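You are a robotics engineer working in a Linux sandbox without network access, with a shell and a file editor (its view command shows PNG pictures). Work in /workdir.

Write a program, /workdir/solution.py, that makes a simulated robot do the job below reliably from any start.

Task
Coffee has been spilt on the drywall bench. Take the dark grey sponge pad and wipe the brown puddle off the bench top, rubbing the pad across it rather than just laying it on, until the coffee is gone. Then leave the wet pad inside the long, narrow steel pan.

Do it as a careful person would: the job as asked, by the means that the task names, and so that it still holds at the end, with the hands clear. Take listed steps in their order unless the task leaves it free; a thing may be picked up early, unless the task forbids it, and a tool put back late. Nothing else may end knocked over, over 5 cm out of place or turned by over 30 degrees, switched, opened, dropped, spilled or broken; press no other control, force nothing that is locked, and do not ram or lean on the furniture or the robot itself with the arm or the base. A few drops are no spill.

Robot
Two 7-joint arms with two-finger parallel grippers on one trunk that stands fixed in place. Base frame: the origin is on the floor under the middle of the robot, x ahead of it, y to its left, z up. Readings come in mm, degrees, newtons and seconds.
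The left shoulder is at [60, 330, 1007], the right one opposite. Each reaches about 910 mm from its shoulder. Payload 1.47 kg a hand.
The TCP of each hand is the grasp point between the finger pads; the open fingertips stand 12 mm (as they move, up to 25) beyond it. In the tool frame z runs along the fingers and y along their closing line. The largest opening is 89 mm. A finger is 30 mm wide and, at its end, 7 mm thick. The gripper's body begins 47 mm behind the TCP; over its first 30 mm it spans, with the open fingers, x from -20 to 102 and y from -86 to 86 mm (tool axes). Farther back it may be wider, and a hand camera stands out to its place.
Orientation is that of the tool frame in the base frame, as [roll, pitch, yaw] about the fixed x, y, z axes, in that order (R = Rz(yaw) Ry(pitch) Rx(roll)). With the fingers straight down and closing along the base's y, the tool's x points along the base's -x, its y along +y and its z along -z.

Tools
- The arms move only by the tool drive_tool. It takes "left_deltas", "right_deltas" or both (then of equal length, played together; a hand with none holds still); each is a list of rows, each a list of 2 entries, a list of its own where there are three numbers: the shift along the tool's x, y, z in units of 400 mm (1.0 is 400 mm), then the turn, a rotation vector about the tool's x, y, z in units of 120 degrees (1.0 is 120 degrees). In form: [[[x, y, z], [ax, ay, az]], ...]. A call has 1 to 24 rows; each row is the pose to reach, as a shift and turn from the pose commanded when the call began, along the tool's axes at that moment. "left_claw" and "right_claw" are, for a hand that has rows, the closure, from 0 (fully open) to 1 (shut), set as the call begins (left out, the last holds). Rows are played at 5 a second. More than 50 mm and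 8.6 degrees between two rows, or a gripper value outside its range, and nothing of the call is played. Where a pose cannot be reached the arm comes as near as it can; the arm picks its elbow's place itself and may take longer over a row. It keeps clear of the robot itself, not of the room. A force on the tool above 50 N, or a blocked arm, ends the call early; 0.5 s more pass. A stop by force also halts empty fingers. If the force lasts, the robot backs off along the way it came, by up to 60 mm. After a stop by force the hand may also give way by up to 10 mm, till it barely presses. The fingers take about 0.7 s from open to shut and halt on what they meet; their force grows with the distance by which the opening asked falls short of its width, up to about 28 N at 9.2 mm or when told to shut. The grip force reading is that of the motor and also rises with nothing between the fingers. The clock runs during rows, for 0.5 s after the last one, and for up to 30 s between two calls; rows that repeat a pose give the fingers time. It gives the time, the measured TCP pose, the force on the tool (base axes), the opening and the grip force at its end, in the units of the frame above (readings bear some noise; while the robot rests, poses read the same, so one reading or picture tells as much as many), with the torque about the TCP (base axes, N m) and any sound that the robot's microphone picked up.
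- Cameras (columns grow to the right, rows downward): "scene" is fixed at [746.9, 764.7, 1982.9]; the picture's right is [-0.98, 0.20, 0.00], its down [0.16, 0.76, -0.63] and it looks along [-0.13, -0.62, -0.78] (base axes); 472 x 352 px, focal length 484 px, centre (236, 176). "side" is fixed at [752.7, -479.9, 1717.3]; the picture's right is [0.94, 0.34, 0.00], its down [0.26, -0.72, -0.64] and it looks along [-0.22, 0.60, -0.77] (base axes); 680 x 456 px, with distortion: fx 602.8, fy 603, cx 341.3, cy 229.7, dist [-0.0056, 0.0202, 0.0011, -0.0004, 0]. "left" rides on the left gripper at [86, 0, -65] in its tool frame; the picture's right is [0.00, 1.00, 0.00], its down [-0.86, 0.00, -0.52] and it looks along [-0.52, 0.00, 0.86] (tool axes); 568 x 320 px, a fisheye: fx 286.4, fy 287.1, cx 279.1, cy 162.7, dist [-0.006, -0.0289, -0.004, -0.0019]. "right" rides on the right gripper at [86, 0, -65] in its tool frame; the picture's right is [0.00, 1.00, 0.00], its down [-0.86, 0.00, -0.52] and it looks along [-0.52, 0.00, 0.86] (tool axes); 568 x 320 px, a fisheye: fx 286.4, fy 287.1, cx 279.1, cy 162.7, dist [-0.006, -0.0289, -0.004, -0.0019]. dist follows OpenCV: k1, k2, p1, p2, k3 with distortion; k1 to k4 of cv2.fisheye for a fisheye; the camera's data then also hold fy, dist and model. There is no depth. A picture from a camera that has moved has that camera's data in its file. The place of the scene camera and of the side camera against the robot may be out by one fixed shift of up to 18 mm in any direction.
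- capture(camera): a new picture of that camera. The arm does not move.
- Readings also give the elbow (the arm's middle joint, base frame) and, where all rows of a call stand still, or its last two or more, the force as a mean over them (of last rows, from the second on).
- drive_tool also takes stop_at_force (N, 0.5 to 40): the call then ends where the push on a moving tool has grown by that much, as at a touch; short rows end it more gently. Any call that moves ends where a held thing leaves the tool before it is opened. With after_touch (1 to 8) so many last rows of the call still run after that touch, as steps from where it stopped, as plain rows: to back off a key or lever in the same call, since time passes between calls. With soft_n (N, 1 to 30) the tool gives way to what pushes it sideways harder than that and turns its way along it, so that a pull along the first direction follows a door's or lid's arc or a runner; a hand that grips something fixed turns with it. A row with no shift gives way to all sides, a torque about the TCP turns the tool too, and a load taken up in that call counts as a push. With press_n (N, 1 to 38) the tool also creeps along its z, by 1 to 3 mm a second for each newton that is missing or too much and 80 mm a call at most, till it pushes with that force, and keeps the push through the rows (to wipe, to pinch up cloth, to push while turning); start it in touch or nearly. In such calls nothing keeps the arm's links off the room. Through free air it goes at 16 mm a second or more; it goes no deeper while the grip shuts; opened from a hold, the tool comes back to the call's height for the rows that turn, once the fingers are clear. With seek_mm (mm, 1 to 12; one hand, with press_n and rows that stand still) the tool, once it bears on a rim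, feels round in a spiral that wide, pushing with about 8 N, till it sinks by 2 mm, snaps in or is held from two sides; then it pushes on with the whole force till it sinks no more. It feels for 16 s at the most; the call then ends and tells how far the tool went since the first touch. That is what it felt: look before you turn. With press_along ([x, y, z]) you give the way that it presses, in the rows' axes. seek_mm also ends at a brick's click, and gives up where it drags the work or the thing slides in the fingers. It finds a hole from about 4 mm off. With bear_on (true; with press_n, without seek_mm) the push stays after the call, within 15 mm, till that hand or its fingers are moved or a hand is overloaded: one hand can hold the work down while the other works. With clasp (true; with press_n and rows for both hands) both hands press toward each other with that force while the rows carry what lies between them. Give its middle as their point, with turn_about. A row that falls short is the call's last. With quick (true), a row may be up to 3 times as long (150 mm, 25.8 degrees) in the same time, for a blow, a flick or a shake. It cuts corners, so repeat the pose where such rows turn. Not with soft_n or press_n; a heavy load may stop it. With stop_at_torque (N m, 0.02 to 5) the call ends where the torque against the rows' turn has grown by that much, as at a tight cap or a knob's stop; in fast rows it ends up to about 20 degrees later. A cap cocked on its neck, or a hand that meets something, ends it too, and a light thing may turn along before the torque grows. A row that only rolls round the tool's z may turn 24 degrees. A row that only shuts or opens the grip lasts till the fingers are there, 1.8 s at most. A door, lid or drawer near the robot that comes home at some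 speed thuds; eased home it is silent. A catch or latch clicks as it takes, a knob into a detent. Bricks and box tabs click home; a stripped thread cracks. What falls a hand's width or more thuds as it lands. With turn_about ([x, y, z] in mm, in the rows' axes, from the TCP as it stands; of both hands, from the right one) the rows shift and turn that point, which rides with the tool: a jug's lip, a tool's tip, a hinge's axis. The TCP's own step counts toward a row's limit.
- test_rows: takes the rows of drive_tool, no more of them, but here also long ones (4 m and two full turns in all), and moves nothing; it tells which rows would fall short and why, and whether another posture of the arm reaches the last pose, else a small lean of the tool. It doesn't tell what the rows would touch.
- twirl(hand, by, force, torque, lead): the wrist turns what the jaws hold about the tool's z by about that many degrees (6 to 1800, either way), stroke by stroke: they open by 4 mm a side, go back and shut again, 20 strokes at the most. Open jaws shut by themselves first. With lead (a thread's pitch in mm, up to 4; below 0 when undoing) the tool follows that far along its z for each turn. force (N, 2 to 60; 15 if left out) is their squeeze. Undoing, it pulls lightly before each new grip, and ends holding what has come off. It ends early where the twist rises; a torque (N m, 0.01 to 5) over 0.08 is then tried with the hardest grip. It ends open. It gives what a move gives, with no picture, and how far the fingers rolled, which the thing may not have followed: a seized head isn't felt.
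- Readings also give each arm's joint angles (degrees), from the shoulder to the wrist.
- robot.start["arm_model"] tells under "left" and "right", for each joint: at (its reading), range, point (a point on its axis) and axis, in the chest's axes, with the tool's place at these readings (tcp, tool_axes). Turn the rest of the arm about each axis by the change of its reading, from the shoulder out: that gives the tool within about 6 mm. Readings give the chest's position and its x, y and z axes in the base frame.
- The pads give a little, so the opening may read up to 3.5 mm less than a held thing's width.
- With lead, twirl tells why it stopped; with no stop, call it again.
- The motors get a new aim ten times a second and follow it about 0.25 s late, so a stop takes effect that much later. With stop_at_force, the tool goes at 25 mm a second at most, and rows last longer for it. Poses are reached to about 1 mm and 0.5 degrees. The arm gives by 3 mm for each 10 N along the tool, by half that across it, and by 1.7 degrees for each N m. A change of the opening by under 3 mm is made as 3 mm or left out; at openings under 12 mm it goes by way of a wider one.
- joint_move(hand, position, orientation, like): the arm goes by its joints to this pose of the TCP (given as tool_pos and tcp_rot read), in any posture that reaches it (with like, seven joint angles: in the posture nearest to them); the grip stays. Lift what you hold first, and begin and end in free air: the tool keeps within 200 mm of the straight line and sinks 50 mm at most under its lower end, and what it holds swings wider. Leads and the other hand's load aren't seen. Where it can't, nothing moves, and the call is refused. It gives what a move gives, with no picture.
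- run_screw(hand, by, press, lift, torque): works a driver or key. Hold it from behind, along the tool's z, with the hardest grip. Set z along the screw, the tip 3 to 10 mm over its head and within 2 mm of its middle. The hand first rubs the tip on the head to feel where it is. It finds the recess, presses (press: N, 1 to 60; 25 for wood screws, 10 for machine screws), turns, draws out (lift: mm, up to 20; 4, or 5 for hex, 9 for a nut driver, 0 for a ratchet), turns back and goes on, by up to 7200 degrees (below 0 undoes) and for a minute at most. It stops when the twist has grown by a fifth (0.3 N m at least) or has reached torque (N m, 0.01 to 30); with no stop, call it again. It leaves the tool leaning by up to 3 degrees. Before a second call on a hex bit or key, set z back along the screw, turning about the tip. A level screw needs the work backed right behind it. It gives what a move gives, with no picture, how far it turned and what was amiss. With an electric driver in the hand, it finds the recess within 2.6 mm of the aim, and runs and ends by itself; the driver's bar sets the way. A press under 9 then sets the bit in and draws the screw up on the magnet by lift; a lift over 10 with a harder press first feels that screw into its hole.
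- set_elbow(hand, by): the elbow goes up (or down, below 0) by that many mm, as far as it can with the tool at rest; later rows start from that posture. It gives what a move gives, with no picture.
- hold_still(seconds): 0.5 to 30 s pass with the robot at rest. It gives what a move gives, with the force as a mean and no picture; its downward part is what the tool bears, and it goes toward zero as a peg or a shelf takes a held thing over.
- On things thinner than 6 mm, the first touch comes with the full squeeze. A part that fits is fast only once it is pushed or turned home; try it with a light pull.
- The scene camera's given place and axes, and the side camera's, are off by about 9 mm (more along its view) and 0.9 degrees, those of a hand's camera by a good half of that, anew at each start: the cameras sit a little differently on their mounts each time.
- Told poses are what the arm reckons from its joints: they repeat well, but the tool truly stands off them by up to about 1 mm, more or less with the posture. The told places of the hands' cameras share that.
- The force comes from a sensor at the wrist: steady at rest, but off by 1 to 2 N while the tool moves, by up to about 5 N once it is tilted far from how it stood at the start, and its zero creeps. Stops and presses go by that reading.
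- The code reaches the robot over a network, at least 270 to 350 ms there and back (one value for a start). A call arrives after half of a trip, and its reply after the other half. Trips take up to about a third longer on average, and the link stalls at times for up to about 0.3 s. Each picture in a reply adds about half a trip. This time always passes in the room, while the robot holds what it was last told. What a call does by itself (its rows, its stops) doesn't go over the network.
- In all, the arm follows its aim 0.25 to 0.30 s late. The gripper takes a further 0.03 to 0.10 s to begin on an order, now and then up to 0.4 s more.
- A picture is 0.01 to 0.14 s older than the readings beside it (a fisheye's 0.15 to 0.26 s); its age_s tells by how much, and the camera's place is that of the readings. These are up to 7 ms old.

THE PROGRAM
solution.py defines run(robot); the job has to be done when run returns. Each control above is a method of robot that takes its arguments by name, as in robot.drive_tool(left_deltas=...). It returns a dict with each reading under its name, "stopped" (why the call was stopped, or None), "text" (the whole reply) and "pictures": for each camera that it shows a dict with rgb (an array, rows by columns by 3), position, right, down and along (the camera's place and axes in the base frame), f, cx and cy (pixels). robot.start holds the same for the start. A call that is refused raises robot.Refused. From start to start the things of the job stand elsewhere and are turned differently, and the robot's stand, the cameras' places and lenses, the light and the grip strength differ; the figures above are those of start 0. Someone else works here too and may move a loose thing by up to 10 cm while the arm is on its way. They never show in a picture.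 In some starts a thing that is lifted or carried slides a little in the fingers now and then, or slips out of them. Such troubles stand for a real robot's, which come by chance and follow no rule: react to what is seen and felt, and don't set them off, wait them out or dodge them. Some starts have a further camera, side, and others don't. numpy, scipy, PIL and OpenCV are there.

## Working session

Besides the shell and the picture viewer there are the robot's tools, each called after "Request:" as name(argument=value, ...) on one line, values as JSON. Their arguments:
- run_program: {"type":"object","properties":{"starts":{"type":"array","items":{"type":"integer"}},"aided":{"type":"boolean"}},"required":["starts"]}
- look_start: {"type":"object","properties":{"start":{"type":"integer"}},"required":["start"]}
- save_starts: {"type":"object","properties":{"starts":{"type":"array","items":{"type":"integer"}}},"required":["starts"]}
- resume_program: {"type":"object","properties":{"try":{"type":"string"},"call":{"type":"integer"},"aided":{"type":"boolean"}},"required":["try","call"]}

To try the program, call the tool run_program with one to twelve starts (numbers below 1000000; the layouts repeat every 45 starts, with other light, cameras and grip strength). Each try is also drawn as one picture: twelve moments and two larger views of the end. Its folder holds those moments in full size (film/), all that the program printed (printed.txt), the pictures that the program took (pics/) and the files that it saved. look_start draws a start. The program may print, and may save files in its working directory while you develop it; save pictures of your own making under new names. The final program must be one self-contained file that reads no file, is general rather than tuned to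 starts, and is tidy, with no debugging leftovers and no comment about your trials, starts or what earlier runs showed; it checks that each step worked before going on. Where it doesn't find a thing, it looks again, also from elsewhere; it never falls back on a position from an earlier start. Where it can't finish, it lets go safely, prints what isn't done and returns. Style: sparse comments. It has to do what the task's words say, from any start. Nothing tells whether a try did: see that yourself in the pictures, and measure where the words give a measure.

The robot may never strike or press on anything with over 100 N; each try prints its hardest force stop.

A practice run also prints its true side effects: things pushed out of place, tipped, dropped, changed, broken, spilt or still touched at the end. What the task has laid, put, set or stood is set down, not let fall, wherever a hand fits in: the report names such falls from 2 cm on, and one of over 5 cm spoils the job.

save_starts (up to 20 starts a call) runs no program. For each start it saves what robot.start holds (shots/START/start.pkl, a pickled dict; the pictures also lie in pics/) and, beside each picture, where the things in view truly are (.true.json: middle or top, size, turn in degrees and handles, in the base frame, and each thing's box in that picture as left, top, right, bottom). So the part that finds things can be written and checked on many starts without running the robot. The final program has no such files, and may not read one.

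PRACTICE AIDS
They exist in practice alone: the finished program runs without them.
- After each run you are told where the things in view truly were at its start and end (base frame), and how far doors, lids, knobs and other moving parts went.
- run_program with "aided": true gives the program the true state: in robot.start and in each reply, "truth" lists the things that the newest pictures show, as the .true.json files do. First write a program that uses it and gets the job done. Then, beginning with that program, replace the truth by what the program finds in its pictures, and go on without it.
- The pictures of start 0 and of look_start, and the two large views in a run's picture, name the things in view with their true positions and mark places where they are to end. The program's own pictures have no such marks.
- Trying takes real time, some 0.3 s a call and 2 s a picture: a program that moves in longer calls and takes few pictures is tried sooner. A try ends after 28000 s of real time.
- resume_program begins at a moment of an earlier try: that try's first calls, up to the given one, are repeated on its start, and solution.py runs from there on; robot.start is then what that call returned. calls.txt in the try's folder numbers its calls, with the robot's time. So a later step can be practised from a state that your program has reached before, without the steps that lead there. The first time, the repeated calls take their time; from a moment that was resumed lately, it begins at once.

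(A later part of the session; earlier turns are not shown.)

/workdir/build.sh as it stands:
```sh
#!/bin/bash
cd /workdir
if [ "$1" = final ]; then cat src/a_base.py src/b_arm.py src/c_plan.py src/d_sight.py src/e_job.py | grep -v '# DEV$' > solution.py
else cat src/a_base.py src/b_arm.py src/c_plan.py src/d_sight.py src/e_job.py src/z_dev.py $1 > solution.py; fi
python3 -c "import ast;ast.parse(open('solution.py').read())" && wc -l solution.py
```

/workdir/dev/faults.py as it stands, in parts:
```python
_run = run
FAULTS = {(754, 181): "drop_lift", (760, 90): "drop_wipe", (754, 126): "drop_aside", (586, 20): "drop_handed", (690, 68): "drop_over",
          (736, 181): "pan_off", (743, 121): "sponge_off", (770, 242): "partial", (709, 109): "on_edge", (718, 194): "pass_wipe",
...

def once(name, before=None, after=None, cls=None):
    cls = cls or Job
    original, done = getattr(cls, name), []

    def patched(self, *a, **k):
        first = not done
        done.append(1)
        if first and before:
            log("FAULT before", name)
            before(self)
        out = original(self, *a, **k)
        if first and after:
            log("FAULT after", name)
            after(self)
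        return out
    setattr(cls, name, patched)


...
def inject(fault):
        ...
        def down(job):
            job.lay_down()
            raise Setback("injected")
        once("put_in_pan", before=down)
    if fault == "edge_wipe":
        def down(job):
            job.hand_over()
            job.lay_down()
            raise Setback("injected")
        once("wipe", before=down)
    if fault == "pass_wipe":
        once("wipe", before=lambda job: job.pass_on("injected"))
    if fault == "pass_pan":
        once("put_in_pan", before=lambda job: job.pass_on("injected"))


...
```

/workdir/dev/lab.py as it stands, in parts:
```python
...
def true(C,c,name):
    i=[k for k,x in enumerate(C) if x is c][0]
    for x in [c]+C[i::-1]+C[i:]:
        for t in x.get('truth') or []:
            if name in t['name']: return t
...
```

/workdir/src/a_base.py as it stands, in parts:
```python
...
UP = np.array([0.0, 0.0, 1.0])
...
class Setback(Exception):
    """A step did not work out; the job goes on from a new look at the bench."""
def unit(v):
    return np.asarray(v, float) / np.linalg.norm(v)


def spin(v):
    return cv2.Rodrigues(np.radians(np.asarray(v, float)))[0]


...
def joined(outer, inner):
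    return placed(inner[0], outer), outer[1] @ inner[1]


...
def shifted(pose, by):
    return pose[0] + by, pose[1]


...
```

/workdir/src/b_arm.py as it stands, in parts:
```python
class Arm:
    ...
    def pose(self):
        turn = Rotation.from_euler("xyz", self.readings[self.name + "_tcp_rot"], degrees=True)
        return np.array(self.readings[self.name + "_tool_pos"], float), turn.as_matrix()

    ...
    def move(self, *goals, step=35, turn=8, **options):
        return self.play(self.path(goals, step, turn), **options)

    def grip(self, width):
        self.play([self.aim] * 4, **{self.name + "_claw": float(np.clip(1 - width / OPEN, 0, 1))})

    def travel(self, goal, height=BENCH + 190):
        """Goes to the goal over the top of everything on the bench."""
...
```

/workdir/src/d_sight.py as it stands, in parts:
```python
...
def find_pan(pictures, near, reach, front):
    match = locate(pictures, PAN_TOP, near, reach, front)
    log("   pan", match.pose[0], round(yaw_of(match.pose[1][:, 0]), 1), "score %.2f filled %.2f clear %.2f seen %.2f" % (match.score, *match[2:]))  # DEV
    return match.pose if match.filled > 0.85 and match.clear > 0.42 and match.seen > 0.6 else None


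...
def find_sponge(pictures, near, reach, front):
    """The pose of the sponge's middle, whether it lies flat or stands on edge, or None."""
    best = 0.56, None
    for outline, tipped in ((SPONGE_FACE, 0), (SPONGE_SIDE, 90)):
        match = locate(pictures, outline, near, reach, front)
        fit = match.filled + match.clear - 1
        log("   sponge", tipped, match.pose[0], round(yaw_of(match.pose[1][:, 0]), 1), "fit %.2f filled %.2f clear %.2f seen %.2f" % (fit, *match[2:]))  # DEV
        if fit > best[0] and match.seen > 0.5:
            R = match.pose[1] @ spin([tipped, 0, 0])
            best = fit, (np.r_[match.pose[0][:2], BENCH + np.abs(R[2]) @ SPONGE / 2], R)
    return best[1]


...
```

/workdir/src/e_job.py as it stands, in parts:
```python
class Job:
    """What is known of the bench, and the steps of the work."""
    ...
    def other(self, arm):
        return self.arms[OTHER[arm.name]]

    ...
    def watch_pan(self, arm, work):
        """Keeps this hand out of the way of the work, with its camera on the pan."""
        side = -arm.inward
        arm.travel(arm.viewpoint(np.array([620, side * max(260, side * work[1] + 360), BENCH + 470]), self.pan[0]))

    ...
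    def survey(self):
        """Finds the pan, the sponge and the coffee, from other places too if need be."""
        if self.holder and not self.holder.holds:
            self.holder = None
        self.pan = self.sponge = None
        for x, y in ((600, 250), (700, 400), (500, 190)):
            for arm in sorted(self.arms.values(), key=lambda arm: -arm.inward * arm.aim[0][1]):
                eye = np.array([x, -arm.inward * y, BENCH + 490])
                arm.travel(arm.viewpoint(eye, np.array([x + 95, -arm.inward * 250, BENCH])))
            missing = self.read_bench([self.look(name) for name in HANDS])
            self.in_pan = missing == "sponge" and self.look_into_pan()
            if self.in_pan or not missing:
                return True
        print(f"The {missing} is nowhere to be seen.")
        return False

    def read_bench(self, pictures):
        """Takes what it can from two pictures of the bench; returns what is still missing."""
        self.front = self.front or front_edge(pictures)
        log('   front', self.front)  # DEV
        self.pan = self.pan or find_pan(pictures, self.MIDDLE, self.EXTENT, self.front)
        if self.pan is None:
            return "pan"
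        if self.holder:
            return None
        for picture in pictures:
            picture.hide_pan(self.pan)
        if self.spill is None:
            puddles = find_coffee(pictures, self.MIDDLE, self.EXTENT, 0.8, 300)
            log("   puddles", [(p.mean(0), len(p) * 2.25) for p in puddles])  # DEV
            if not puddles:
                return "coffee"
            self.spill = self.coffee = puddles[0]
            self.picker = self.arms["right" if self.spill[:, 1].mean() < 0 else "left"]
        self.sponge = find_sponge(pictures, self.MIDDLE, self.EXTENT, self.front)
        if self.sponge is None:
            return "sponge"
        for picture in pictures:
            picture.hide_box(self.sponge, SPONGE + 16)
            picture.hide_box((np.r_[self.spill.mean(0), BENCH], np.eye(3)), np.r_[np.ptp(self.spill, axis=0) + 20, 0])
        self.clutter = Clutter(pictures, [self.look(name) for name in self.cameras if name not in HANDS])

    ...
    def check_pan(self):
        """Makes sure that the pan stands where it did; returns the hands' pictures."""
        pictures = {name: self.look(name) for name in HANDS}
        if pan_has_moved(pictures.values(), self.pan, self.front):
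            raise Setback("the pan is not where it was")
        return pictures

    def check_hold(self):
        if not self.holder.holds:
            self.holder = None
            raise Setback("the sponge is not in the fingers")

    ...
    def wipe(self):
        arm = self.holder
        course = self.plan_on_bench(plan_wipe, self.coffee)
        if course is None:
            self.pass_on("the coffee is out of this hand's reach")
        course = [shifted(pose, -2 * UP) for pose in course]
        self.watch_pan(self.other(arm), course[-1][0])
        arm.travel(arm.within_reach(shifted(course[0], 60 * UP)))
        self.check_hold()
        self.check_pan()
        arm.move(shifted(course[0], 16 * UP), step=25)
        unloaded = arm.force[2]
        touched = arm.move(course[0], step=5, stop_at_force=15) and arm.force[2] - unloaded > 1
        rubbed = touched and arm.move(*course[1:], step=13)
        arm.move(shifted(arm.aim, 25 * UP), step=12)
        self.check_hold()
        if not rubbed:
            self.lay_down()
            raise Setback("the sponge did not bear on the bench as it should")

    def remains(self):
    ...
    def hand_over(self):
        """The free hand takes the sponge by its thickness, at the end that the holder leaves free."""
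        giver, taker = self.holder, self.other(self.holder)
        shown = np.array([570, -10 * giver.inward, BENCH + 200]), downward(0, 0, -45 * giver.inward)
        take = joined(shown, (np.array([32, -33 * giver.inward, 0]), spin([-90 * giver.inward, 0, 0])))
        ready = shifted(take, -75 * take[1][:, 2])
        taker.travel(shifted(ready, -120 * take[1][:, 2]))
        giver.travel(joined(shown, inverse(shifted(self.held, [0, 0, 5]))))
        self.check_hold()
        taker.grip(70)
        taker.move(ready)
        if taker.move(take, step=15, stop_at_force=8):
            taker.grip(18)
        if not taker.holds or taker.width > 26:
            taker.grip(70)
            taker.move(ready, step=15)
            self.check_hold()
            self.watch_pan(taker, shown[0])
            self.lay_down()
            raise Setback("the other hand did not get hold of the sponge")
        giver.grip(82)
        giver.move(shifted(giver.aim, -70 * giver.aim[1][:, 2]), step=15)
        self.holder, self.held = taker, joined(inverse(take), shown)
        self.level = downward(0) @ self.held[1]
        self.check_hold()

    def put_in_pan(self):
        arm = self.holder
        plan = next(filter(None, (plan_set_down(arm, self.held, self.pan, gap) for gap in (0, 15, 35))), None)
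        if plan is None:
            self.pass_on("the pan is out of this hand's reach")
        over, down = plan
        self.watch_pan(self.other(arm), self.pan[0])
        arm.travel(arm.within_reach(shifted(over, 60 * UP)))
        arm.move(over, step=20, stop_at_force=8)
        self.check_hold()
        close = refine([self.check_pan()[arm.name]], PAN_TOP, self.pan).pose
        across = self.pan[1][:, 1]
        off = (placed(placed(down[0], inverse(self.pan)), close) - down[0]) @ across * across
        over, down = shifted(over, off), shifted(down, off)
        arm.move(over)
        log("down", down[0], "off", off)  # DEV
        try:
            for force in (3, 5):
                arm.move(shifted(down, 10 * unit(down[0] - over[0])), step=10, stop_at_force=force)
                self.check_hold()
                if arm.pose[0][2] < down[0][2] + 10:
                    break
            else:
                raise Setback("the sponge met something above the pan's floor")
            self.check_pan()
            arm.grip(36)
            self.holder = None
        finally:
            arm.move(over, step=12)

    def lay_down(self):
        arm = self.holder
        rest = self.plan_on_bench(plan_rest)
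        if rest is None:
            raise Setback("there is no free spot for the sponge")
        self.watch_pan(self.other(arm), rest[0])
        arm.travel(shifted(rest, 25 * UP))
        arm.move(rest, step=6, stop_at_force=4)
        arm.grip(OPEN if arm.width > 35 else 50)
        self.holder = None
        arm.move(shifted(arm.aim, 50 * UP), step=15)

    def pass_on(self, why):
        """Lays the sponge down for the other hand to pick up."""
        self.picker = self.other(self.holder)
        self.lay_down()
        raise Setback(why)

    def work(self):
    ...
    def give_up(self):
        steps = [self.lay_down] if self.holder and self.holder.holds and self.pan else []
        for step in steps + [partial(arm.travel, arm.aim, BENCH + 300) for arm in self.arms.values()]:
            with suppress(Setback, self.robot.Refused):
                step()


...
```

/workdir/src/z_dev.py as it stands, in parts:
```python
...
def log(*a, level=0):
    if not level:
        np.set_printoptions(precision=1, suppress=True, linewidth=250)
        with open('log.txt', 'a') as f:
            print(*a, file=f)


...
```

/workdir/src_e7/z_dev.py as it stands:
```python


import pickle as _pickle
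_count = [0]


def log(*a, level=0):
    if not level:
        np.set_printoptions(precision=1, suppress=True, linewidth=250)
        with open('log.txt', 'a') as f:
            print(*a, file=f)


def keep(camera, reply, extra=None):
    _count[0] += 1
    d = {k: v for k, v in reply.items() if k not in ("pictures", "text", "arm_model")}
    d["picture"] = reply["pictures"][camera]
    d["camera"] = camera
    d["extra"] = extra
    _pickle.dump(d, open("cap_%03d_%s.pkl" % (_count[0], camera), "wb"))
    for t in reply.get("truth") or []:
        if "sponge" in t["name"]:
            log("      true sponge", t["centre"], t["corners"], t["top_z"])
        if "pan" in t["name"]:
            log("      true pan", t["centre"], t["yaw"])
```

```bash
cd /workdir && python3 - <<'E'
p='src/e_job.py'; s=open(p).read()
def rep(a,b):
    global s
    assert s.count(a)==1,(a,s.count(a))
    s=s.replace(a,b)
rep("""        self.pan = self.sponge = None
        for x, y in""","""        for x, y in""")
rep("""        self.pan = self.pan or find_pan(pictures, self.MIDDLE, self.EXTENT, self.front)
        if self.pan is None:
            return "pan"
""","""        pan = find_pan(pictures, self.MIDDLE, self.EXTENT, self.front)
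        if pan is None:
            return "pan"
        self.pan = pan
""")
rep("""        if not rubbed:
            self.lay_down()
            raise Setback("the sponge did not bear on the bench as it should")
""","""        if not rubbed:
            self.take_anew("the sponge did not bear on the bench as it should")
""")
rep("""            self.watch_pan(taker, shown[0])
            self.lay_down()
            raise Setback("the other hand did not get hold of the sponge")
""","""            self.take_anew("the other hand did not get hold of the sponge")
""")
rep("""        try:
            for force in (3, 5):
                arm.move(shifted(down, 10 * unit(down[0] - over[0])), step=10, stop_at_force=force)
                self.check_hold()
                if arm.pose[0][2] < down[0][2] + 10:
                    break
            else:
                raise Setback("the sponge met something above the pan's floor")
            self.check_pan()
            arm.grip(36)
            self.holder = None
        finally:
            arm.move(over, step=12)
""","""        try:
            for force in (3, 5):
                arm.move(shifted(down, 10 * unit(down[0] - over[0])), step=10, stop_at_force=force)
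                self.check_hold()
                self.check_pan()
                if arm.pose[0][2] < down[0][2] + 16:
                    arm.grip(36)
                    self.holder = None
                    return
        finally:
            arm.move(over, step=12)
        self.take_anew("the sponge met something above the pan's floor")
""")
rep('''    def pass_on(self, why):
        """Lays the sponge down for the other hand to pick up."""
        self.picker = self.other(self.holder)
        self.lay_down()
        raise Setback(why)
''','''    def take_anew(self, why):
        """Lays the sponge down, to be picked up with a fresh grip."""
        self.lay_down()
        raise Setback(why)

    def pass_on(self, why):
        self.picker = self.other(self.holder)
        self.take_anew(why)
''')
rep("""        self.watch_pan(self.other(arm), rest[0])
        arm.travel(shifted(rest, 25 * UP))
""","""        self.watch_pan(self.other(arm), rest[0])
        arm.travel(shifted(rest, 30 * UP))
""")
rep("if self.holder and self.holder.holds and self.pan else []","if self.holder and self.holder.holds else []")
open(p,'w').write(s)
E
grep -n "def lay_down" -A14 src/e_job.py
```

```text
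278:    def lay_down(self):
279-        arm = self.holder
280-        rest = self.plan_on_bench(plan_rest)
281-        if rest is None:
282-            raise Setback("there is no free spot for the sponge")
283-        self.watch_pan(self.other(arm), rest[0])
284-        arm.travel(shifted(rest, 30 * UP))
285-        arm.move(rest, step=6, stop_at_force=4)
286-        arm.grip(OPEN if arm.width > 35 else 50)
287-        self.holder = None
288-        arm.move(shifted(arm.aim, 50 * UP), step=15)
289-
290-    def take_anew(self, why):
291-        """Lays the sponge down, to be picked up with a fresh grip."""
292-        self.lay_down()
```

```bash
cd /workdir && python3 - <<'E'
p='dev/faults.py'; s=open(p).read()
a=s.index('FAULTS = '); b=s.index('def once')
s=s[:a]+'''FAULTS = {(754, 181): "slide_wipe", (760, 90): "tilt_wipe", (754, 126): "slide_pan", (586, 20): "tilt_pan", (690, 68): "blind1",
          (736, 181): "blind2", (743, 121): "edge_wipe", (770, 242): "miss_handover", (709, 109): "lost_pan", (718, 194): "tilt_handover",
          (781, 184): "pan_small", (531, 0): "blind1"}


'''+s[b:]
s=s.replace('''    if fault == "pass_wipe":''','''    def belief(shift, turn):
        def change(job):
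            job.held = joined((np.array(shift, float), spin(turn)), job.held)
        return change
    if fault == "slide_wipe":
        once("wipe", before=belief([0, 0, -8], [0, 0, 0]))
    if fault == "tilt_wipe":
        once("wipe", before=belief([0, 0, 0], [0, 12, 0]))
    if fault == "slide_pan":
        once("put_in_pan", before=belief([0, 0, -22], [0, 0, 0]))
    if fault == "tilt_pan":
        once("put_in_pan", before=belief([0, 0, 0], [0, 20, 0]))
    if fault == "tilt_handover":
        once("hand_over", before=belief([0, 0, -5], [0, 15, 0]))
    if fault == "miss_handover":
        once("hand_over", before=belief([0, 0, -30], [0, 0, 0]))
    if fault == "pan_small":
        def off(job):
            job.pan = job.pan[0] + [-22, 0, 0], job.pan[1]
        once("put_in_pan", before=off)
    if fault.startswith("blind"):
        original, count = Job.read_bench, [int(fault[-1])]

        def blind(self, pictures):
            count[0] -= 1
            return "pan" if count[0] >= 0 else original(self, pictures)
        Job.read_bench = blind
    if fault == "lost_pan":
        def lose(job):
            Job.read_bench = lambda self, pictures: "pan"
            raise Setback("injected")
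        once("put_in_pan", before=lose)
    if fault == "pass_wipe":''')
open(p,'w').write(s)
E
./build.sh dev/faults.py
```

```text
1136 solution.py
```

Request:
run_program(starts=[91,95,96,97,99,101,102,103,106,109,92,98], aided=true)

```text
start 91: the program ran to its end; ended at 139 s after 57 calls; force stops 0; side effects: none; picture: runs/018_start91/film.png
truly, at the start (base frame, mm): sanding sponge middle [766.0, -150.0, 913.0]; mud pan middle [754.0, 181.0, 939.0], turned -71.0 degrees
truly, at the end (base frame, mm): sanding sponge middle [731.0, 247.0, 938.0]; mud pan middle [754.0, 181.0, 939.0], turned -71.0 degrees; rubber float middle [546.0, 250.0, 937.0], turned 5.0 degrees; abrasive box middle [1012.0, 199.0, 1537.0], turned -90.0 degrees; joint compound tub middle [566.0, 470.0, 970.0], turned -90.0 degrees; abrasive box middle [1013.0, 51.0, 1537.0], turned -91.0 degrees; abrasive box middle [1009.0, 200.0, 1572.0], turned -88.0 degrees; abrasive box middle [1011.0, 348.0, 1537.0], turned -88.0 degrees; dust mask middle [672.0, -450.0, 932.0], turned -90.0 degrees
fault: slide_wipe

start 95: the program ran to its end; ended at 134 s after 56 calls; force stops 0; side effects: none; picture: runs/018_start95/film.png
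truly, at the start (base frame, mm): sanding sponge middle [766.0, -200.0, 913.0]; mud pan middle [760.0, 90.0, 939.0], turned 91.0 degrees; rubber float middle [546.0, 200.0, 937.0], turned 5.0 degrees; joint compound tub middle [566.0, 420.0, 970.0], turned -90.0 degrees
truly, at the end (base frame, mm): sanding sponge middle [761.0, 138.0, 938.0]; mud pan middle [760.0, 90.0, 939.0], turned 91.0 degrees; rubber float middle [546.0, 200.0, 937.0], turned 5.0 degrees; abrasive box middle [1012.0, 149.0, 1537.0], turned -90.0 degrees; abrasive box middle [1013.0, 1.0, 1537.0], turned -91.0 degrees; abrasive box middle [1009.0, 150.0, 1572.0], turned -88.0 degrees
fault: tilt_wipe

start 96: the program ran to its end; ended at 136 s after 56 calls; force stops 0; side effects: none; picture: runs/018_start96/film.png
truly, at the start (base frame, mm): sanding sponge middle [766.0, -100.0, 913.0]; mud pan middle [754.0, 126.0, 939.0], turned -101.0 degrees; rubber float middle [546.0, 300.0, 937.0], turned 5.0 degrees; dust mask middle [566.0, -471.0, 932.0], turned -90.0 degrees
truly, at the end (base frame, mm): sanding sponge middle [755.0, 105.0, 938.0]; mud pan middle [754.0, 126.0, 939.0], turned -101.0 degrees; rubber float middle [546.0, 300.0, 937.0], turned 5.0 degrees; abrasive box middle [1013.0, 101.0, 1537.0], turned -91.0 degrees; abrasive box middle [1012.0, 249.0, 1537.0], turned -90.0 degrees; abrasive box middle [1011.0, 99.0, 1572.0], turned -88.0 degrees; abrasive box middle [1009.0, 250.0, 1572.0], turned -88.0 degrees
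fault: slide_pan

start 97: the program ran to its end; ended at 139 s after 57 calls; force stops 0; side effects: none; picture: runs/018_start97/film.png
truly, at the start (base frame, mm): sanding sponge middle [766.0, -150.0, 913.0]; mud pan middle [586.0, 20.0, 939.0], turned 24.0 degrees
truly, at the end (base frame, mm): sanding sponge middle [578.0, 12.0, 938.0]; mud pan middle [586.0, 20.0, 939.0], turned 24.0 degrees; rubber float middle [546.0, 250.0, 937.0], turned 5.0 degrees; dust mask middle [619.0, -450.0, 932.0], turned -90.0 degrees
fault: tilt_pan

start 99: the program ran to its end; ended at 136 s after 60 calls; force stops 0; side effects: none; picture: runs/018_start99/film.png
truly, at the start (base frame, mm): sanding sponge middle [766.0, -150.0, 913.0]; mud pan middle [690.0, 68.0, 939.0], turned -165.0 degrees; rubber float middle [546.0, 250.0, 937.0], turned 5.0 degrees
truly, at the end (base frame, mm): sanding sponge middle [632.0, 56.0, 938.0]; mud pan middle [690.0, 68.0, 939.0], turned -165.0 degrees; rubber float middle [546.0, 250.0, 937.0], turned 5.0 degrees; dust mask middle [645.0, -450.0, 932.0], turned -90.0 degrees
fault: blind1

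start 101: the program ran to its end; ended at 145 s after 65 calls; force stops 0; side effects: none; picture: runs/018_start101/film.png
truly, at the start (base frame, mm): sanding sponge middle [766.0, -150.0, 913.0]; mud pan middle [736.0, 181.0, 939.0], turned -98.0 degrees; dust mask middle [599.0, -450.0, 932.0], turned -90.0 degrees
truly, at the end (base frame, mm): sanding sponge middle [739.0, 176.0, 938.0]; mud pan middle [736.0, 181.0, 939.0], turned -98.0 degrees; rubber float middle [546.0, 250.0, 937.0], turned 5.0 degrees; abrasive box middle [1012.0, 199.0, 1537.0], turned -90.0 degrees; joint compound tub middle [566.0, 470.0, 970.0], turned -90.0 degrees; abrasive box middle [1013.0, 51.0, 1537.0], turned -91.0 degrees; abrasive box middle [1009.0, 200.0, 1572.0], turned -88.0 degrees; dust mask middle [599.0, -450.0, 932.0], turned -90.0 degrees; abrasive box middle [1011.0, 348.0, 1537.0], turned -88.0 degrees
fault: blind2

start 102: the program ran to its end; ended at 192 s after 82 calls; force stops 0; side effects: none; picture: runs/018_start102/film.png
truly, at the start (base frame, mm): sanding sponge middle [766.0, -150.0, 913.0]; mud pan middle [743.0, 121.0, 939.0], turned -81.0 degrees; rubber float middle [546.0, 250.0, 937.0], turned 5.0 degrees
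truly, at the end (base frame, mm): sanding sponge middle [753.0, 73.0, 938.0]; mud pan middle [743.0, 121.0, 939.0], turned -81.0 degrees; rubber float middle [546.0, 250.0, 937.0], turned 5.0 degrees; abrasive box middle [1012.0, 199.0, 1537.0], turned -90.0 degrees; abrasive box middle [1013.0, 51.0, 1537.0], turned -91.0 degrees; dust mask middle [601.0, -450.0, 932.0], turned -90.0 degrees; abrasive box middle [1009.0, 200.0, 1572.0], turned -88.0 degrees
fault: edge_wipe
Trying again: injected

start 103: the program ran to its end; ended at 202 s after 86 calls; force stops 0; side effects: none; picture: runs/018_start103/film.png
truly, at the start (base frame, mm): sanding sponge middle [766.0, -150.0, 913.0]; mud pan middle [770.0, 242.0, 939.0], turned 111.0 degrees
truly, at the end (base frame, mm): sanding sponge middle [754.0, 298.0, 938.0]; mud pan middle [770.0, 242.0, 939.0], turned 111.0 degrees; rubber float middle [546.0, 250.0, 937.0], turned 5.0 degrees; joint compound tub middle [566.0, 470.0, 970.0], turned -90.0 degrees; abrasive box middle [1012.0, 199.0, 1537.0], turned -90.0 degrees; abrasive box middle [1011.0, 348.0, 1537.0], turned -88.0 degrees; abrasive box middle [1009.0, 200.0, 1572.0], turned -88.0 degrees; abrasive box middle [1009.0, 352.0, 1572.0], turned -91.0 degrees; joint tape roll middle [1014.0, 298.0, 926.0], turned -91.0 degrees; abrasive box middle [1013.0, 51.0, 1537.0], turned -91.0 degrees
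truly, parts that move: mud mixer speed dial turns from 0 (shut) to 120 (open) degrees: 0 at the start, 0 to 0 on the way, 0 at the end
fault: miss_handover
Trying again: the other hand did not get hold of the sponge

start 106: the program ran to its end; ended at 145 s after 61 calls; force stops 0; side effects: none; picture: runs/018_start106/film.png
truly, at the start (base frame, mm): sanding sponge middle [766.0, -100.0, 913.0]; mud pan middle [709.0, 109.0, 939.0], turned -13.0 degrees; rubber float middle [546.0, 300.0, 937.0], turned 5.0 degrees
truly, at the end (base frame, mm): sanding sponge middle [616.0, 2.0, 934.0]; mud pan middle [709.0, 109.0, 939.0], turned -13.0 degrees; rubber float middle [546.0, 300.0, 937.0], turned 5.0 degrees; dust mask middle [674.0, -400.0, 932.0], turned -90.0 degrees
fault: lost_pan
Trying again: injected
The pan is nowhere to be seen.
Not done: the sponge is not in the pan.

start 109: the program ran to its end; ended at 128 s after 55 calls; force stops 0; side effects: none; picture: runs/018_start109/film.png
truly, at the start (base frame, mm): sanding sponge middle [766.0, -100.0, 913.0]; mud pan middle [718.0, 194.0, 939.0], turned 100.0 degrees; rubber float middle [546.0, 300.0, 937.0], turned 5.0 degrees; dust mask middle [566.0, -342.0, 932.0], turned -90.0 degrees
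truly, at the end (base frame, mm): sanding sponge middle [708.0, 254.0, 938.0]; mud pan middle [718.0, 194.0, 939.0], turned 100.0 degrees; rubber float middle [546.0, 300.0, 937.0], turned 5.0 degrees; dust mask middle [566.0, -342.0, 932.0], turned -90.0 degrees; abrasive box middle [1012.0, 249.0, 1537.0], turned -90.0 degrees; abrasive box middle [1013.0, 101.0, 1537.0], turned -91.0 degrees
fault: tilt_handover

start 92: the program ran to its end; ended at 174 s after 78 calls; force stops 0; side effects: none; picture: runs/018_start92/film.png
truly, at the start (base frame, mm): sanding sponge middle [816.0, -100.0, 913.0]; mud pan middle [781.0, 184.0, 939.0], turned 103.0 degrees; rubber float middle [596.0, 300.0, 937.0], turned 5.0 degrees
truly, at the end (base frame, mm): sanding sponge middle [766.0, 255.0, 938.0]; mud pan middle [781.0, 184.0, 939.0], turned 103.0 degrees; rubber float middle [596.0, 300.0, 937.0], turned 5.0 degrees; dust mask middle [562.0, -400.0, 932.0], turned -90.0 degrees; abrasive box middle [1062.0, 249.0, 1537.0], turned -90.0 degrees
fault: pan_small
Trying again: the pan is not where it was

start 98: the program ran to its end; ended at 174 s after 77 calls; force stops 0; side effects: none; picture: runs/018_start98/film.png
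truly, at the start (base frame, mm): sanding sponge middle [816.0, -150.0, 913.0]; mud pan middle [531.0, 0.0, 939.0], turned -86.0 degrees
truly, at the end (base frame, mm): sanding sponge middle [528.0, 3.0, 938.0]; mud pan middle [531.0, 0.0, 939.0], turned -86.0 degrees; dust mask middle [521.0, -450.0, 932.0], turned -90.0 degrees; rubber float middle [596.0, 250.0, 937.0], turned 5.0 degrees
fault: blind1
```

```bash
cd /workdir && for s in 91 95 102; do echo "=== $s"; awk '/FAULT/{f=1} f' runs/018_start$s/log.txt | grep -vE "TRUE|look [0-9]|pan check" | cut -c1-190 | head -$([ $s = 102 ] && echo 50 || echo 10); done; for s in 96 97; do echo "=== $s"; awk '/FAULT/{f=1} f' runs/018_start$s/log.txt | grep -vE "TRUE|look [0-9]" | cut -c1-230 | head -14; done
```

```text
=== 91
FAULT before wipe
left [ 614.  244. 1263.] [-14. -49.  -5.] F [-1.5 -0.3  0.3] w 88.7 g 0.0 t 38.2 miss 0.8  
right [ 593. -245.  982.] [  8.   2. 147.] F [0.7 0.5 0.2] w 50.4 g 3.9 t 42.3 miss 0.5  
right [ 592. -246.  939.] [  8.   2. 147.] F [0.2 0.7 0.8] w 50.4 g 4.1 t 45.0 miss 0.7  
right [ 594. -245.  928.] [  8.   1. 147.] F [-0.8  1.1 10. ] w 51.7 g 7.7 t 46.7 miss 6.0  
right [ 657. -150.  928.] [  8.   2. 147.] F [-3.  -4.4  8.7] w 51.1 g 7.1 t 52.4 miss 6.7  
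right [ 627. -146.  927.] [  8.   2. 147.] F [-2.3 -4.4  8.6] w 51.1 g 7.1 t 58.1 miss 6.3  
right [ 666. -187.  927.] [  8.   2. 147.] F [-2.4 -3.8  8.3] w 51.1 g 7.4 t 63.8 miss 6.6  
right [ 636. -183.  927.] [  8.   2. 147.] F [-1.8 -3.7  8.5] w 51.1 g 6.8 t 69.5 miss 6.6  
right [ 616. -207.  928.] [  9.   1. 147.] F [2.6 5.1 8.5] w 50.7 g 5.8 t 72.2 miss 6.8  
=== 95
FAULT before wipe
left [ 614.  224. 1269.] [-24. -51.  -1.] F [-2.4  2.3  1.6] w 88.8 g 0.0 t 37.5 miss 0.5  
right [ 555. -264.  988.] [-12.  -5.  87.] F [-0.6 -0.1  0.3] w 51.6 g 4.0 t 40.5 miss 0.8  
right [ 555. -264.  945.] [-12.  -5.  87.] F [-0.5 -0.2  0. ] w 51.6 g 4.3 t 43.0 miss 0.7  
right [ 557. -264.  931.] [-12.  -5.  87.] F [-0.9 -1.1  4.7] w 52.0 g 5.9 t 44.6 miss 2.6  
right [ 658. -268.  930.] [-12.  -5.  87.] F [-3.1 -0.3  3.9] w 52.0 g 5.4 t 50.2 miss 1.3  
right [ 635. -246.  930.] [-12.  -5.  87.] F [-2.7 -0.2  3.1] w 52.0 g 5.2 t 55.9 miss 1.4  
right [ 594. -286.  929.] [-12.  -5.  87.] F [-2.9 -0.2  4.2] w 52.0 g 6.3 t 61.5 miss 1.5  
right [ 569. -264.  930.] [-12.  -5.  87.] F [-2.6 -0.4  3.9] w 52.0 g 5.5 t 67.2 miss 1.5  
right [ 603. -265.  930.] [-12.  -6.  87.] F [ 1.8 -0.8  3.6] w 52.0 g 5.4 t 71.3 miss 1.4  
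=== 102
FAULT before wipe
left [ 602.  151. 1262.] [-45.   0.  -0.] F [-0.4 -0.1  0.2] w 88.8 g 0.1 t 40.6 miss 0.6  
right [ 551.  -26. 1118.] [39. -6. -3.] F [-0.6 -1.   0.3] w 51.1 g 3.3 t 45.5 miss 0.9  
left [ 602.  151. 1262.] [-45.   0.  -0.] F [-0.5 -0.1  0.2] w 70.1 g 0.0 t 47.3 miss 0.4  
left [ 601.   67. 1177.] [-45.  -0.  -0.] F [-0.4  0.2  0.2] w 70.1 g 0.1 t 49.0 miss 1.0  
left [ 602.   13. 1124.] [-45.  -0.  -0.] F [-0.4 -0.1  0. ] w 70.1 g 0.1 t 52.9 miss 0.7  
left [ 602.   13. 1124.] [-45.  -0.   0.] F [0.1 0.3 0. ] w 19.7 g 4.7 t 55.0 miss 0.5  
right [ 552.  -26. 1118.] [39. -6. -3.] F [-0.5 -0.8  0.4] w 82.1 g 0.0 t 56.9 miss 1.2  
right [ 544.  -70. 1173.] [39. -6. -3.] F [-0.6 -0.8  0.4] w 82.1 g 0.0 t 58.7 miss 0.7  
right [ 601. -256. 1297.] [ 41. -48. -15.] F [-0.3 -1.3  1. ] w 82.3 g 0.1 t 61.6 miss 1.1  
left [ 604.   27. 1029.] [ -0.   0. 120.] F [0.  0.2 0.4] w 19.7 g 4.2 t 67.3 miss 0.9  
left [604.  28. 997.] [  0.   0. 120.] F [ 0.1  0.3 -0.1] w 19.7 g 4.5 t 68.5 miss 0.5  
left [604.  27. 968.] [ -0.   0. 120.] F [-0.4  0.8  2. ] w 19.7 g 4.4 t 70.6 miss 1.1  
left [604.  27. 967.] [ -0.   0. 120.] F [-0.2  0.3 -0.1] w 49.7 g 0.0 t 72.4 miss 0.4  
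left [ 604.   27. 1016.] [ -0.   0. 120.] F [0.  0.4 0.1] w 49.7 g 0.0 t 74.2 miss 0.6  
SETBACK injected
left [ 581.  246. 1276.] [ -5. -40.  -3.] F [ 0.3  0.4 -0.2] w 49.7 g 0.2 t 79.8 miss 0.5  
left [ 580.  256. 1284.] [ -5. -42.  -9.] F [0.2 0.3 0.2] w 49.7 g 0.1 t 81.1 miss 0.3  
right [ 580. -257. 1284.] [  5. -42.   9.] F [-0.2 -0.9  1.1] w 82.1 g 0.0 t 84.0 miss 1.0  
   front 428.0
   pan [744.3 117.5 978. ] 98.5 score 2.14 filled 0.96 clear 0.88 seen 1.00
   sponge 0 [619.3  -0.  922. ] 134.5 fit 0.44 filled 0.52 clear 0.92 seen 1.00
   sponge 90 [620.7  -4.  962. ] 121.0 fit 0.57 filled 0.82 clear 0.75 seen 1.00
pick right room grasp
left [ 607.  301. 1278.] [-25. -48.  12.] F [-0.1  0.4  0. ] w 49.7 g 0.1 t 89.6 miss 0.6  
right [ 580. -256. 1284.] [  5. -42.   9.] F [ 0.3 -0.8  1.1] w 88.8 g 0.0 t 91.5 miss 0.8  
right [ 621.   -4. 1049.] [ -0.   0. 121.] F [ 0.1 -0.1  0.5] w 88.8 g 0.0 t 97.0 miss 0.4  
   sponge 0 [634.5 -30.  922. ] 99.5 fit 0.40 filled 0.51 clear 0.90 seen 1.00
   sponge 90 [618.2   0.3 962. ] 121.0 fit 0.77 filled 0.86 clear 0.91 seen 1.00
right [618.   0. 993.] [ -0.   0. 121.] F [-0.1 -0.2  0.7] w 88.8 g 0.1 t 100.1 miss 1.6  
   sponge 0 [622.7  -1.9 922. ] 99.0 fit 0.43 filled 0.55 clear 0.88 seen 1.00
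   sponge 90 [617.9  -1.1 962. ] 121.0 fit 0.75 filled 0.84 clear 0.91 seen 1.00
right [618.  -2. 970.] [ -0.   0. 121.] F [ 0.2 -0.2  0.3] w 88.8 g 0.1 t 103.2 miss 0.9  
right [618.  -2. 970.] [ -0.   0. 121.] F [ 0.3 -0.3  0.6] w 19.7 g 5.2 t 105.6 miss 0.8  
right [ 618.   -2. 1039.] [ -0.   0. 121.] F [ 0.  -0.2  0.2] w 19.7 g 4.9 t 108.0 miss 0.7  
left [ 610.  230. 1267.] [-21. -48.  -2.] F [-0.1  0.2  0.2] w 49.7 g 0.1 t 109.9 miss 0.6  
right [ 561. -226. 1028.] [ -0.   0. 121.] F [-0.1 -0.3  0.6] w 19.7 g 5.2 t 113.0 miss 1.3  
right [ 562. -226.  983.] [ -0.   0. 121.] F [ 0.1 -0.1  0.6] w 19.7 g 5.5 t 115.5 miss 0.8  
right [ 562. -226.  968.] [ -0.   0. 121.] F [ 0.2 -0.3  2.2] w 19.7 g 5.4 t 117.2 miss 1.1  
right [ 669. -161.  968.] [ -0.   0. 121.] F [-0.7 -0.7  1.8] w 19.7 g 5.5 t 122.9 miss 1.1  
right [ 636. -153.  967.] [ -0.   0. 121.] F [-0.7 -0.7  1.8] w 19.7 g 5.3 t 128.6 miss 0.7  
right [ 630. -214.  968.] [ -0.   0. 121.] F [-0.9 -0.8  1.4] w 19.7 g 5.4 t 134.2 miss 1.0  
right [ 595. -206.  967.] [ -0.   0. 121.] F [-0.6 -0.7  1.7] w 19.7 g 5.1 t 139.9 miss 0.4  
right [ 600. -203.  967.] [  0.  -0. 121.] F [0.4 0.3 1.6] w 19.7 g 5.3 t 143.7 miss 0.9  
right [ 600. -203.  992.] [  0.  -0. 121.] F [-0.2 -0.3  0.2] w 19.7 g 5.4 t 145.1 miss 0.9  
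right [ 663. -464. 1100.] [  0.  -0. 121.] F [-0.2 -0.4  0. ] w 19.7 g 5.4 t 148.6 miss 1.0  
left [ 574. -175. 1100.] [-22. -22. -44.] F [-0.2  0.3  0.1] w 49.7 g 0.1 t 152.4 miss 0.4  
   remains []
left [ 604.  401. 1296.] [-29. -46.  28.] F [ 0.   0.3 -0.2] w 49.7 g 0.0 t 159.1 miss 0.6  
right [ 696.  -99. 1124.] [ 16. -14. -37.] F [-0.1 -0.5  0.3] w 19.7 g 5.4 t 164.8 miss 0.8  
=== 96
FAULT before put_in_pan
right [ 606. -192. 1288.] [ 42. -49.  -6.] F [-0.1 -0.4 -0.2] w 81.8 g 0.1 t 107.8 miss 0.9  
left [ 719.  149. 1132.] [-31.  -7. -97.] F [ 0.  -1.  -0.3] w 19.5 g 4.7 t 112.0 miss 0.5  
left [ 736.  144. 1072.] [-31.  -7. -97.] F [ 0.2 -0.7 -0.1] w 19.5 g 3.9 t 115.4 miss 0.5  
   pan check [760.7 125.9 978. ] 77.5 gain 0.00 filled 0.95 clear 0.89 seen 0.79
left [ 734.  145. 1071.] [-31.  -7. -97.] F [ 0.1 -0.9 -0.2] w 19.5 g 4.4 t 117.8 miss 0.4  
down [745.8  92.2 985.5] off [-1.4  0.3  0. ]
left [746.  87. 978.] [-31.  -7. -97.] F [-0.4 -1.3  2. ] w 19.5 g 4.1 t 123.2 miss 1.1  
   pan check [770.  119.2 978. ] 71.0 gain 0.07 filled 0.91 clear 0.93 seen 0.32
left [748.  86. 978.] [-31.  -7. -97.] F [ 0.2 -0.5 -0.3] w 35.6 g 0.1 t 126.4 miss 1.0  
left [ 734.  145. 1072.] [-31.  -7. -97.] F [ 0.2 -0.7 -0.4] w 35.6 g 0.1 t 129.3 miss 0.4  
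right [ 605. -192. 1288.] [ 42. -49.  -6.] F [ 0.1 -0.3 -0.4] w 81.8 g 0.0 t 130.8 miss 0.6  
left [ 709.  142. 1258.] [ -9. -31. -16.] F [-0.3 -0.3  0.1] w 35.6 g 0.1 t 135.1 miss 0.6  
   inside score 1.0
=== 97
FAULT before put_in_pan
right [ 574. -273. 1300.] [ 38. -29. -13.] F [ 0.2 -1.  -0.2] w 82.5 g 0.1 t 107.2 miss 1.1  
left [ 559.    6. 1139.] [  -5.   -0. -138.] F [ 0.2 -0.2  0. ] w 19.6 g 4.3 t 112.9 miss 0.5  
left [ 554.    6. 1141.] [   0.    0. -156.] F [ 0.4  0.  -0.2] w 19.6 g 4.4 t 114.5 miss 0.7  
left [ 553.    6. 1081.] [  -0.   -0. -156.] F [ 0.2 -0.2 -0.1] w 19.6 g 4.3 t 117.8 miss 0.4  
   pan check [587.2  19.8 978. ] 23.5 gain 0.00 filled 0.97 clear 0.78 seen 0.83
left [ 553.    6. 1081.] [  -0.   -0. -156.] F [ 0.2 -0.1 -0.2] w 19.6 g 4.7 t 120.5 miss 0.3  
down [553.3   5.8 995. ] off [-0.  0.  0.]
left [553.   6. 985.] [  -0.   -0. -156.] F [ 0.1  0.1 -0.2] w 19.6 g 4.5 t 125.2 miss 0.3  
   pan check [588.5  19.3 978. ] 23.5 gain -0.00 filled 0.96 clear 0.84 seen 0.61
left [553.   6. 985.] [  -0.   -0. -156.] F [0.3 0.1 0. ] w 35.5 g 0.0 t 128.6 miss 0.3  
left [ 554.    6. 1081.] [  -0.   -0. -156.] F [-0.1  0.1 -0.1] w 35.5 g 0.1 t 131.4 miss 0.5  
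right [ 574. -272. 1300.] [ 38. -29. -13.] F [ 0.  -1.  -0.4] w 82.5 g 0.0 t 132.9 miss 0.7  
left [ 553.   42. 1258.] [-16. -27. -30.] F [-0.6  0.6 -0.3] w 35.5 g 0.1 t 138.2 miss 0.4  
```

```bash
cd /workdir && cat > dev/fits.py <<'E'
import re,glob,numpy as np
rows=[]
for f in sorted(glob.glob('runs/01[5-8]_*/log.txt')):
    tag=None; true=None; L=open(f).read().split('\n')
    for i,l in enumerate(L):
        m=re.match(r'\s+look \d+ (\w+) (\S+)',l)
        if m and m.group(1) in('left','right'): tag='survey' if 'survey' in m.group(2) else 'close'
        m=re.search(r'TRUE.*sponge \[([-\d.]+), ([-\d.]+), ([-\d.]+)',l)
        if m: true=np.array([float(x) for x in m.groups()])
        m=re.match(r'\s+sponge (\d+) \[\s*([-\d.]+)\s+([-\d.]+).*fit ([-\d.]+).*seen ([\d.]+)',l)
        if m:
            kind=int(m.group(1)); p=np.array([float(m.group(2)),float(m.group(3))]); d=np.linalg.norm(p-true[:2])
            edge=true[2]>925; inpan=true[2]>936
            lab='elsewhere' if d>50 or inpan else 'true' if edge==(kind==90) else 'wrongkind'
            rows.append((tag,kind,lab,float(m.group(4)),float(m.group(5)),d,f))
for key in sorted({r[:3] for r in rows}):
    v=np.array([r[3] for r in rows if r[:3]==key]); print(key,len(v),np.percentile(v,[0,10,50,90,100]).round(2), 'maxerr %.0f'%max(r[5] for r in rows if r[:3]==key), 'minseen',min(r[4] for r in rows if r[:3]==key))
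E
python3 dev/fits.py
```

```text
('close', 0, 'elsewhere') 2 [0.43 0.43 0.44 0.45 0.45] maxerr 65 minseen 1.0
('close', 0, 'true') 115 [0.78 0.89 0.9  0.91 0.91] maxerr 4 minseen 0.55
('close', 0, 'wrongkind') 4 [0.4  0.4  0.4  0.42 0.43] maxerr 35 minseen 1.0
('close', 90, 'elsewhere') 7 [0.37 0.39 0.44 0.61 0.65] maxerr 130 minseen 0.6
('close', 90, 'true') 6 [0.75 0.76 0.76 0.78 0.79] maxerr 2 minseen 0.91
('close', 90, 'wrongkind') 108 [0.36 0.41 0.45 0.49 0.58] maxerr 50 minseen 0.59
('survey', 0, 'elsewhere') 16 [0.25 0.29 0.36 0.46 0.47] maxerr 688 minseen 0.78
('survey', 0, 'true') 48 [0.66 0.75 0.79 0.83 0.86] maxerr 7 minseen 0.97
('survey', 0, 'wrongkind') 2 [0.36 0.37 0.4  0.43 0.44] maxerr 16 minseen 1.0
('survey', 90, 'elsewhere') 41 [0.26 0.35 0.38 0.46 0.5 ] maxerr 676 minseen 0.68
('survey', 90, 'true') 3 [0.57 0.59 0.67 0.68 0.68] maxerr 5 minseen 1.0
('survey', 90, 'wrongkind') 22 [0.26 0.3  0.35 0.37 0.55] maxerr 46 minseen 0.79
```

```bash
cd /workdir && sed -i 's/best = 0.56, None/best = 0.53, None/' src/d_sight.py && ./build.sh final && (python3 -m pyflakes solution.py 2>&1 | head); awk 'length>120{print FILENAME": "FNR": "length": "$0}' solution.py; grep -nE "log\(|keep\(|truth|DEV" solution.py; python3 - <<'E'
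import ast,re
s=open('/workdir/solution.py').read(); t=ast.parse(s)
names=set()
for n in ast.walk(t):
    if isinstance(n,(ast.FunctionDef,ast.ClassDef)): names.add(n.name)
    if isinstance(n,ast.alias): names.add(n.asname or n.name)
    if isinstance(n,ast.Name) and isinstance(n.ctx,ast.Store): names.add(n.id)
    if isinstance(n,ast.Attribute) and isinstance(n.ctx,ast.Store): names.add(n.attr)
print([n for n in names if len(re.findall(r'\b'+n+r'\b',s))<2])
E
```

```text
950 solution.py
python3.13: No module named pyflakes
solution.py: 299: 149:             swept = np.vstack([placed(points, (p + t * pull, R)) for t in (0, 0.5, 1)] + [placed(box(SPONGE, 4), shifted(sponge, pull + 14 * away))])
solution.py: 300: 161:             cost = pitch + 2 * max(20 - room(swept), 0) + abs(yaw - outward) / 3 + abs(length - np.clip(np.linalg.norm(sponge[0] - arm.shoulder) - 722, 50, 100))
solution.py: 361: 132:                 course = [(0, short), (0, -short), (0, short), (0, -1), (1, 1), (1, -1), (-1, 1), (-1, -1), (0, 1), (0, -1), (0, 0)]
solution.py: 362: 127:                 best = cost, [joined((centre + a * lane * long + b * stroke * across, axes), inverse(held)) for a, b in course]
solution.py: 463: 123:     at = np.r_[np.linspace(0.03, 0.9, 12), np.linspace(1.2, 1.8, 5), np.linspace(2.1, 2.9, 10), np.linspace(3.15, 3.95, 8)]
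solution.py: 533: 126:         allowed = (np.abs(turned) * step <= reach).all(-1) & (places[..., 0] - np.abs(R[0, :2]) @ size / 2 > front - overhang)
solution.py: 537: 127:         matches.append(Match(score[at], (np.r_[places[at], height], R), filled, 1 - ringed, min(inside[at][1], around[at][1])))
solution.py: 586: 131:     return [grid[labels == n][:, :2] for n in sorted(range(1, count + 1), key=lambda n: -sizes[n]) if sizes[n] * 1.5 ** 2 >= least]
376:    return np.log((rgb[..., 0] + 4) / (rgb[..., 2] + 4))
444:        ratio = np.log((rgb + 4) / (self.wood + 4))
593:    light, red = np.log(rgb.mean(-1)), np.log(rgb[..., 0] / rgb[..., 1])
['run']
```

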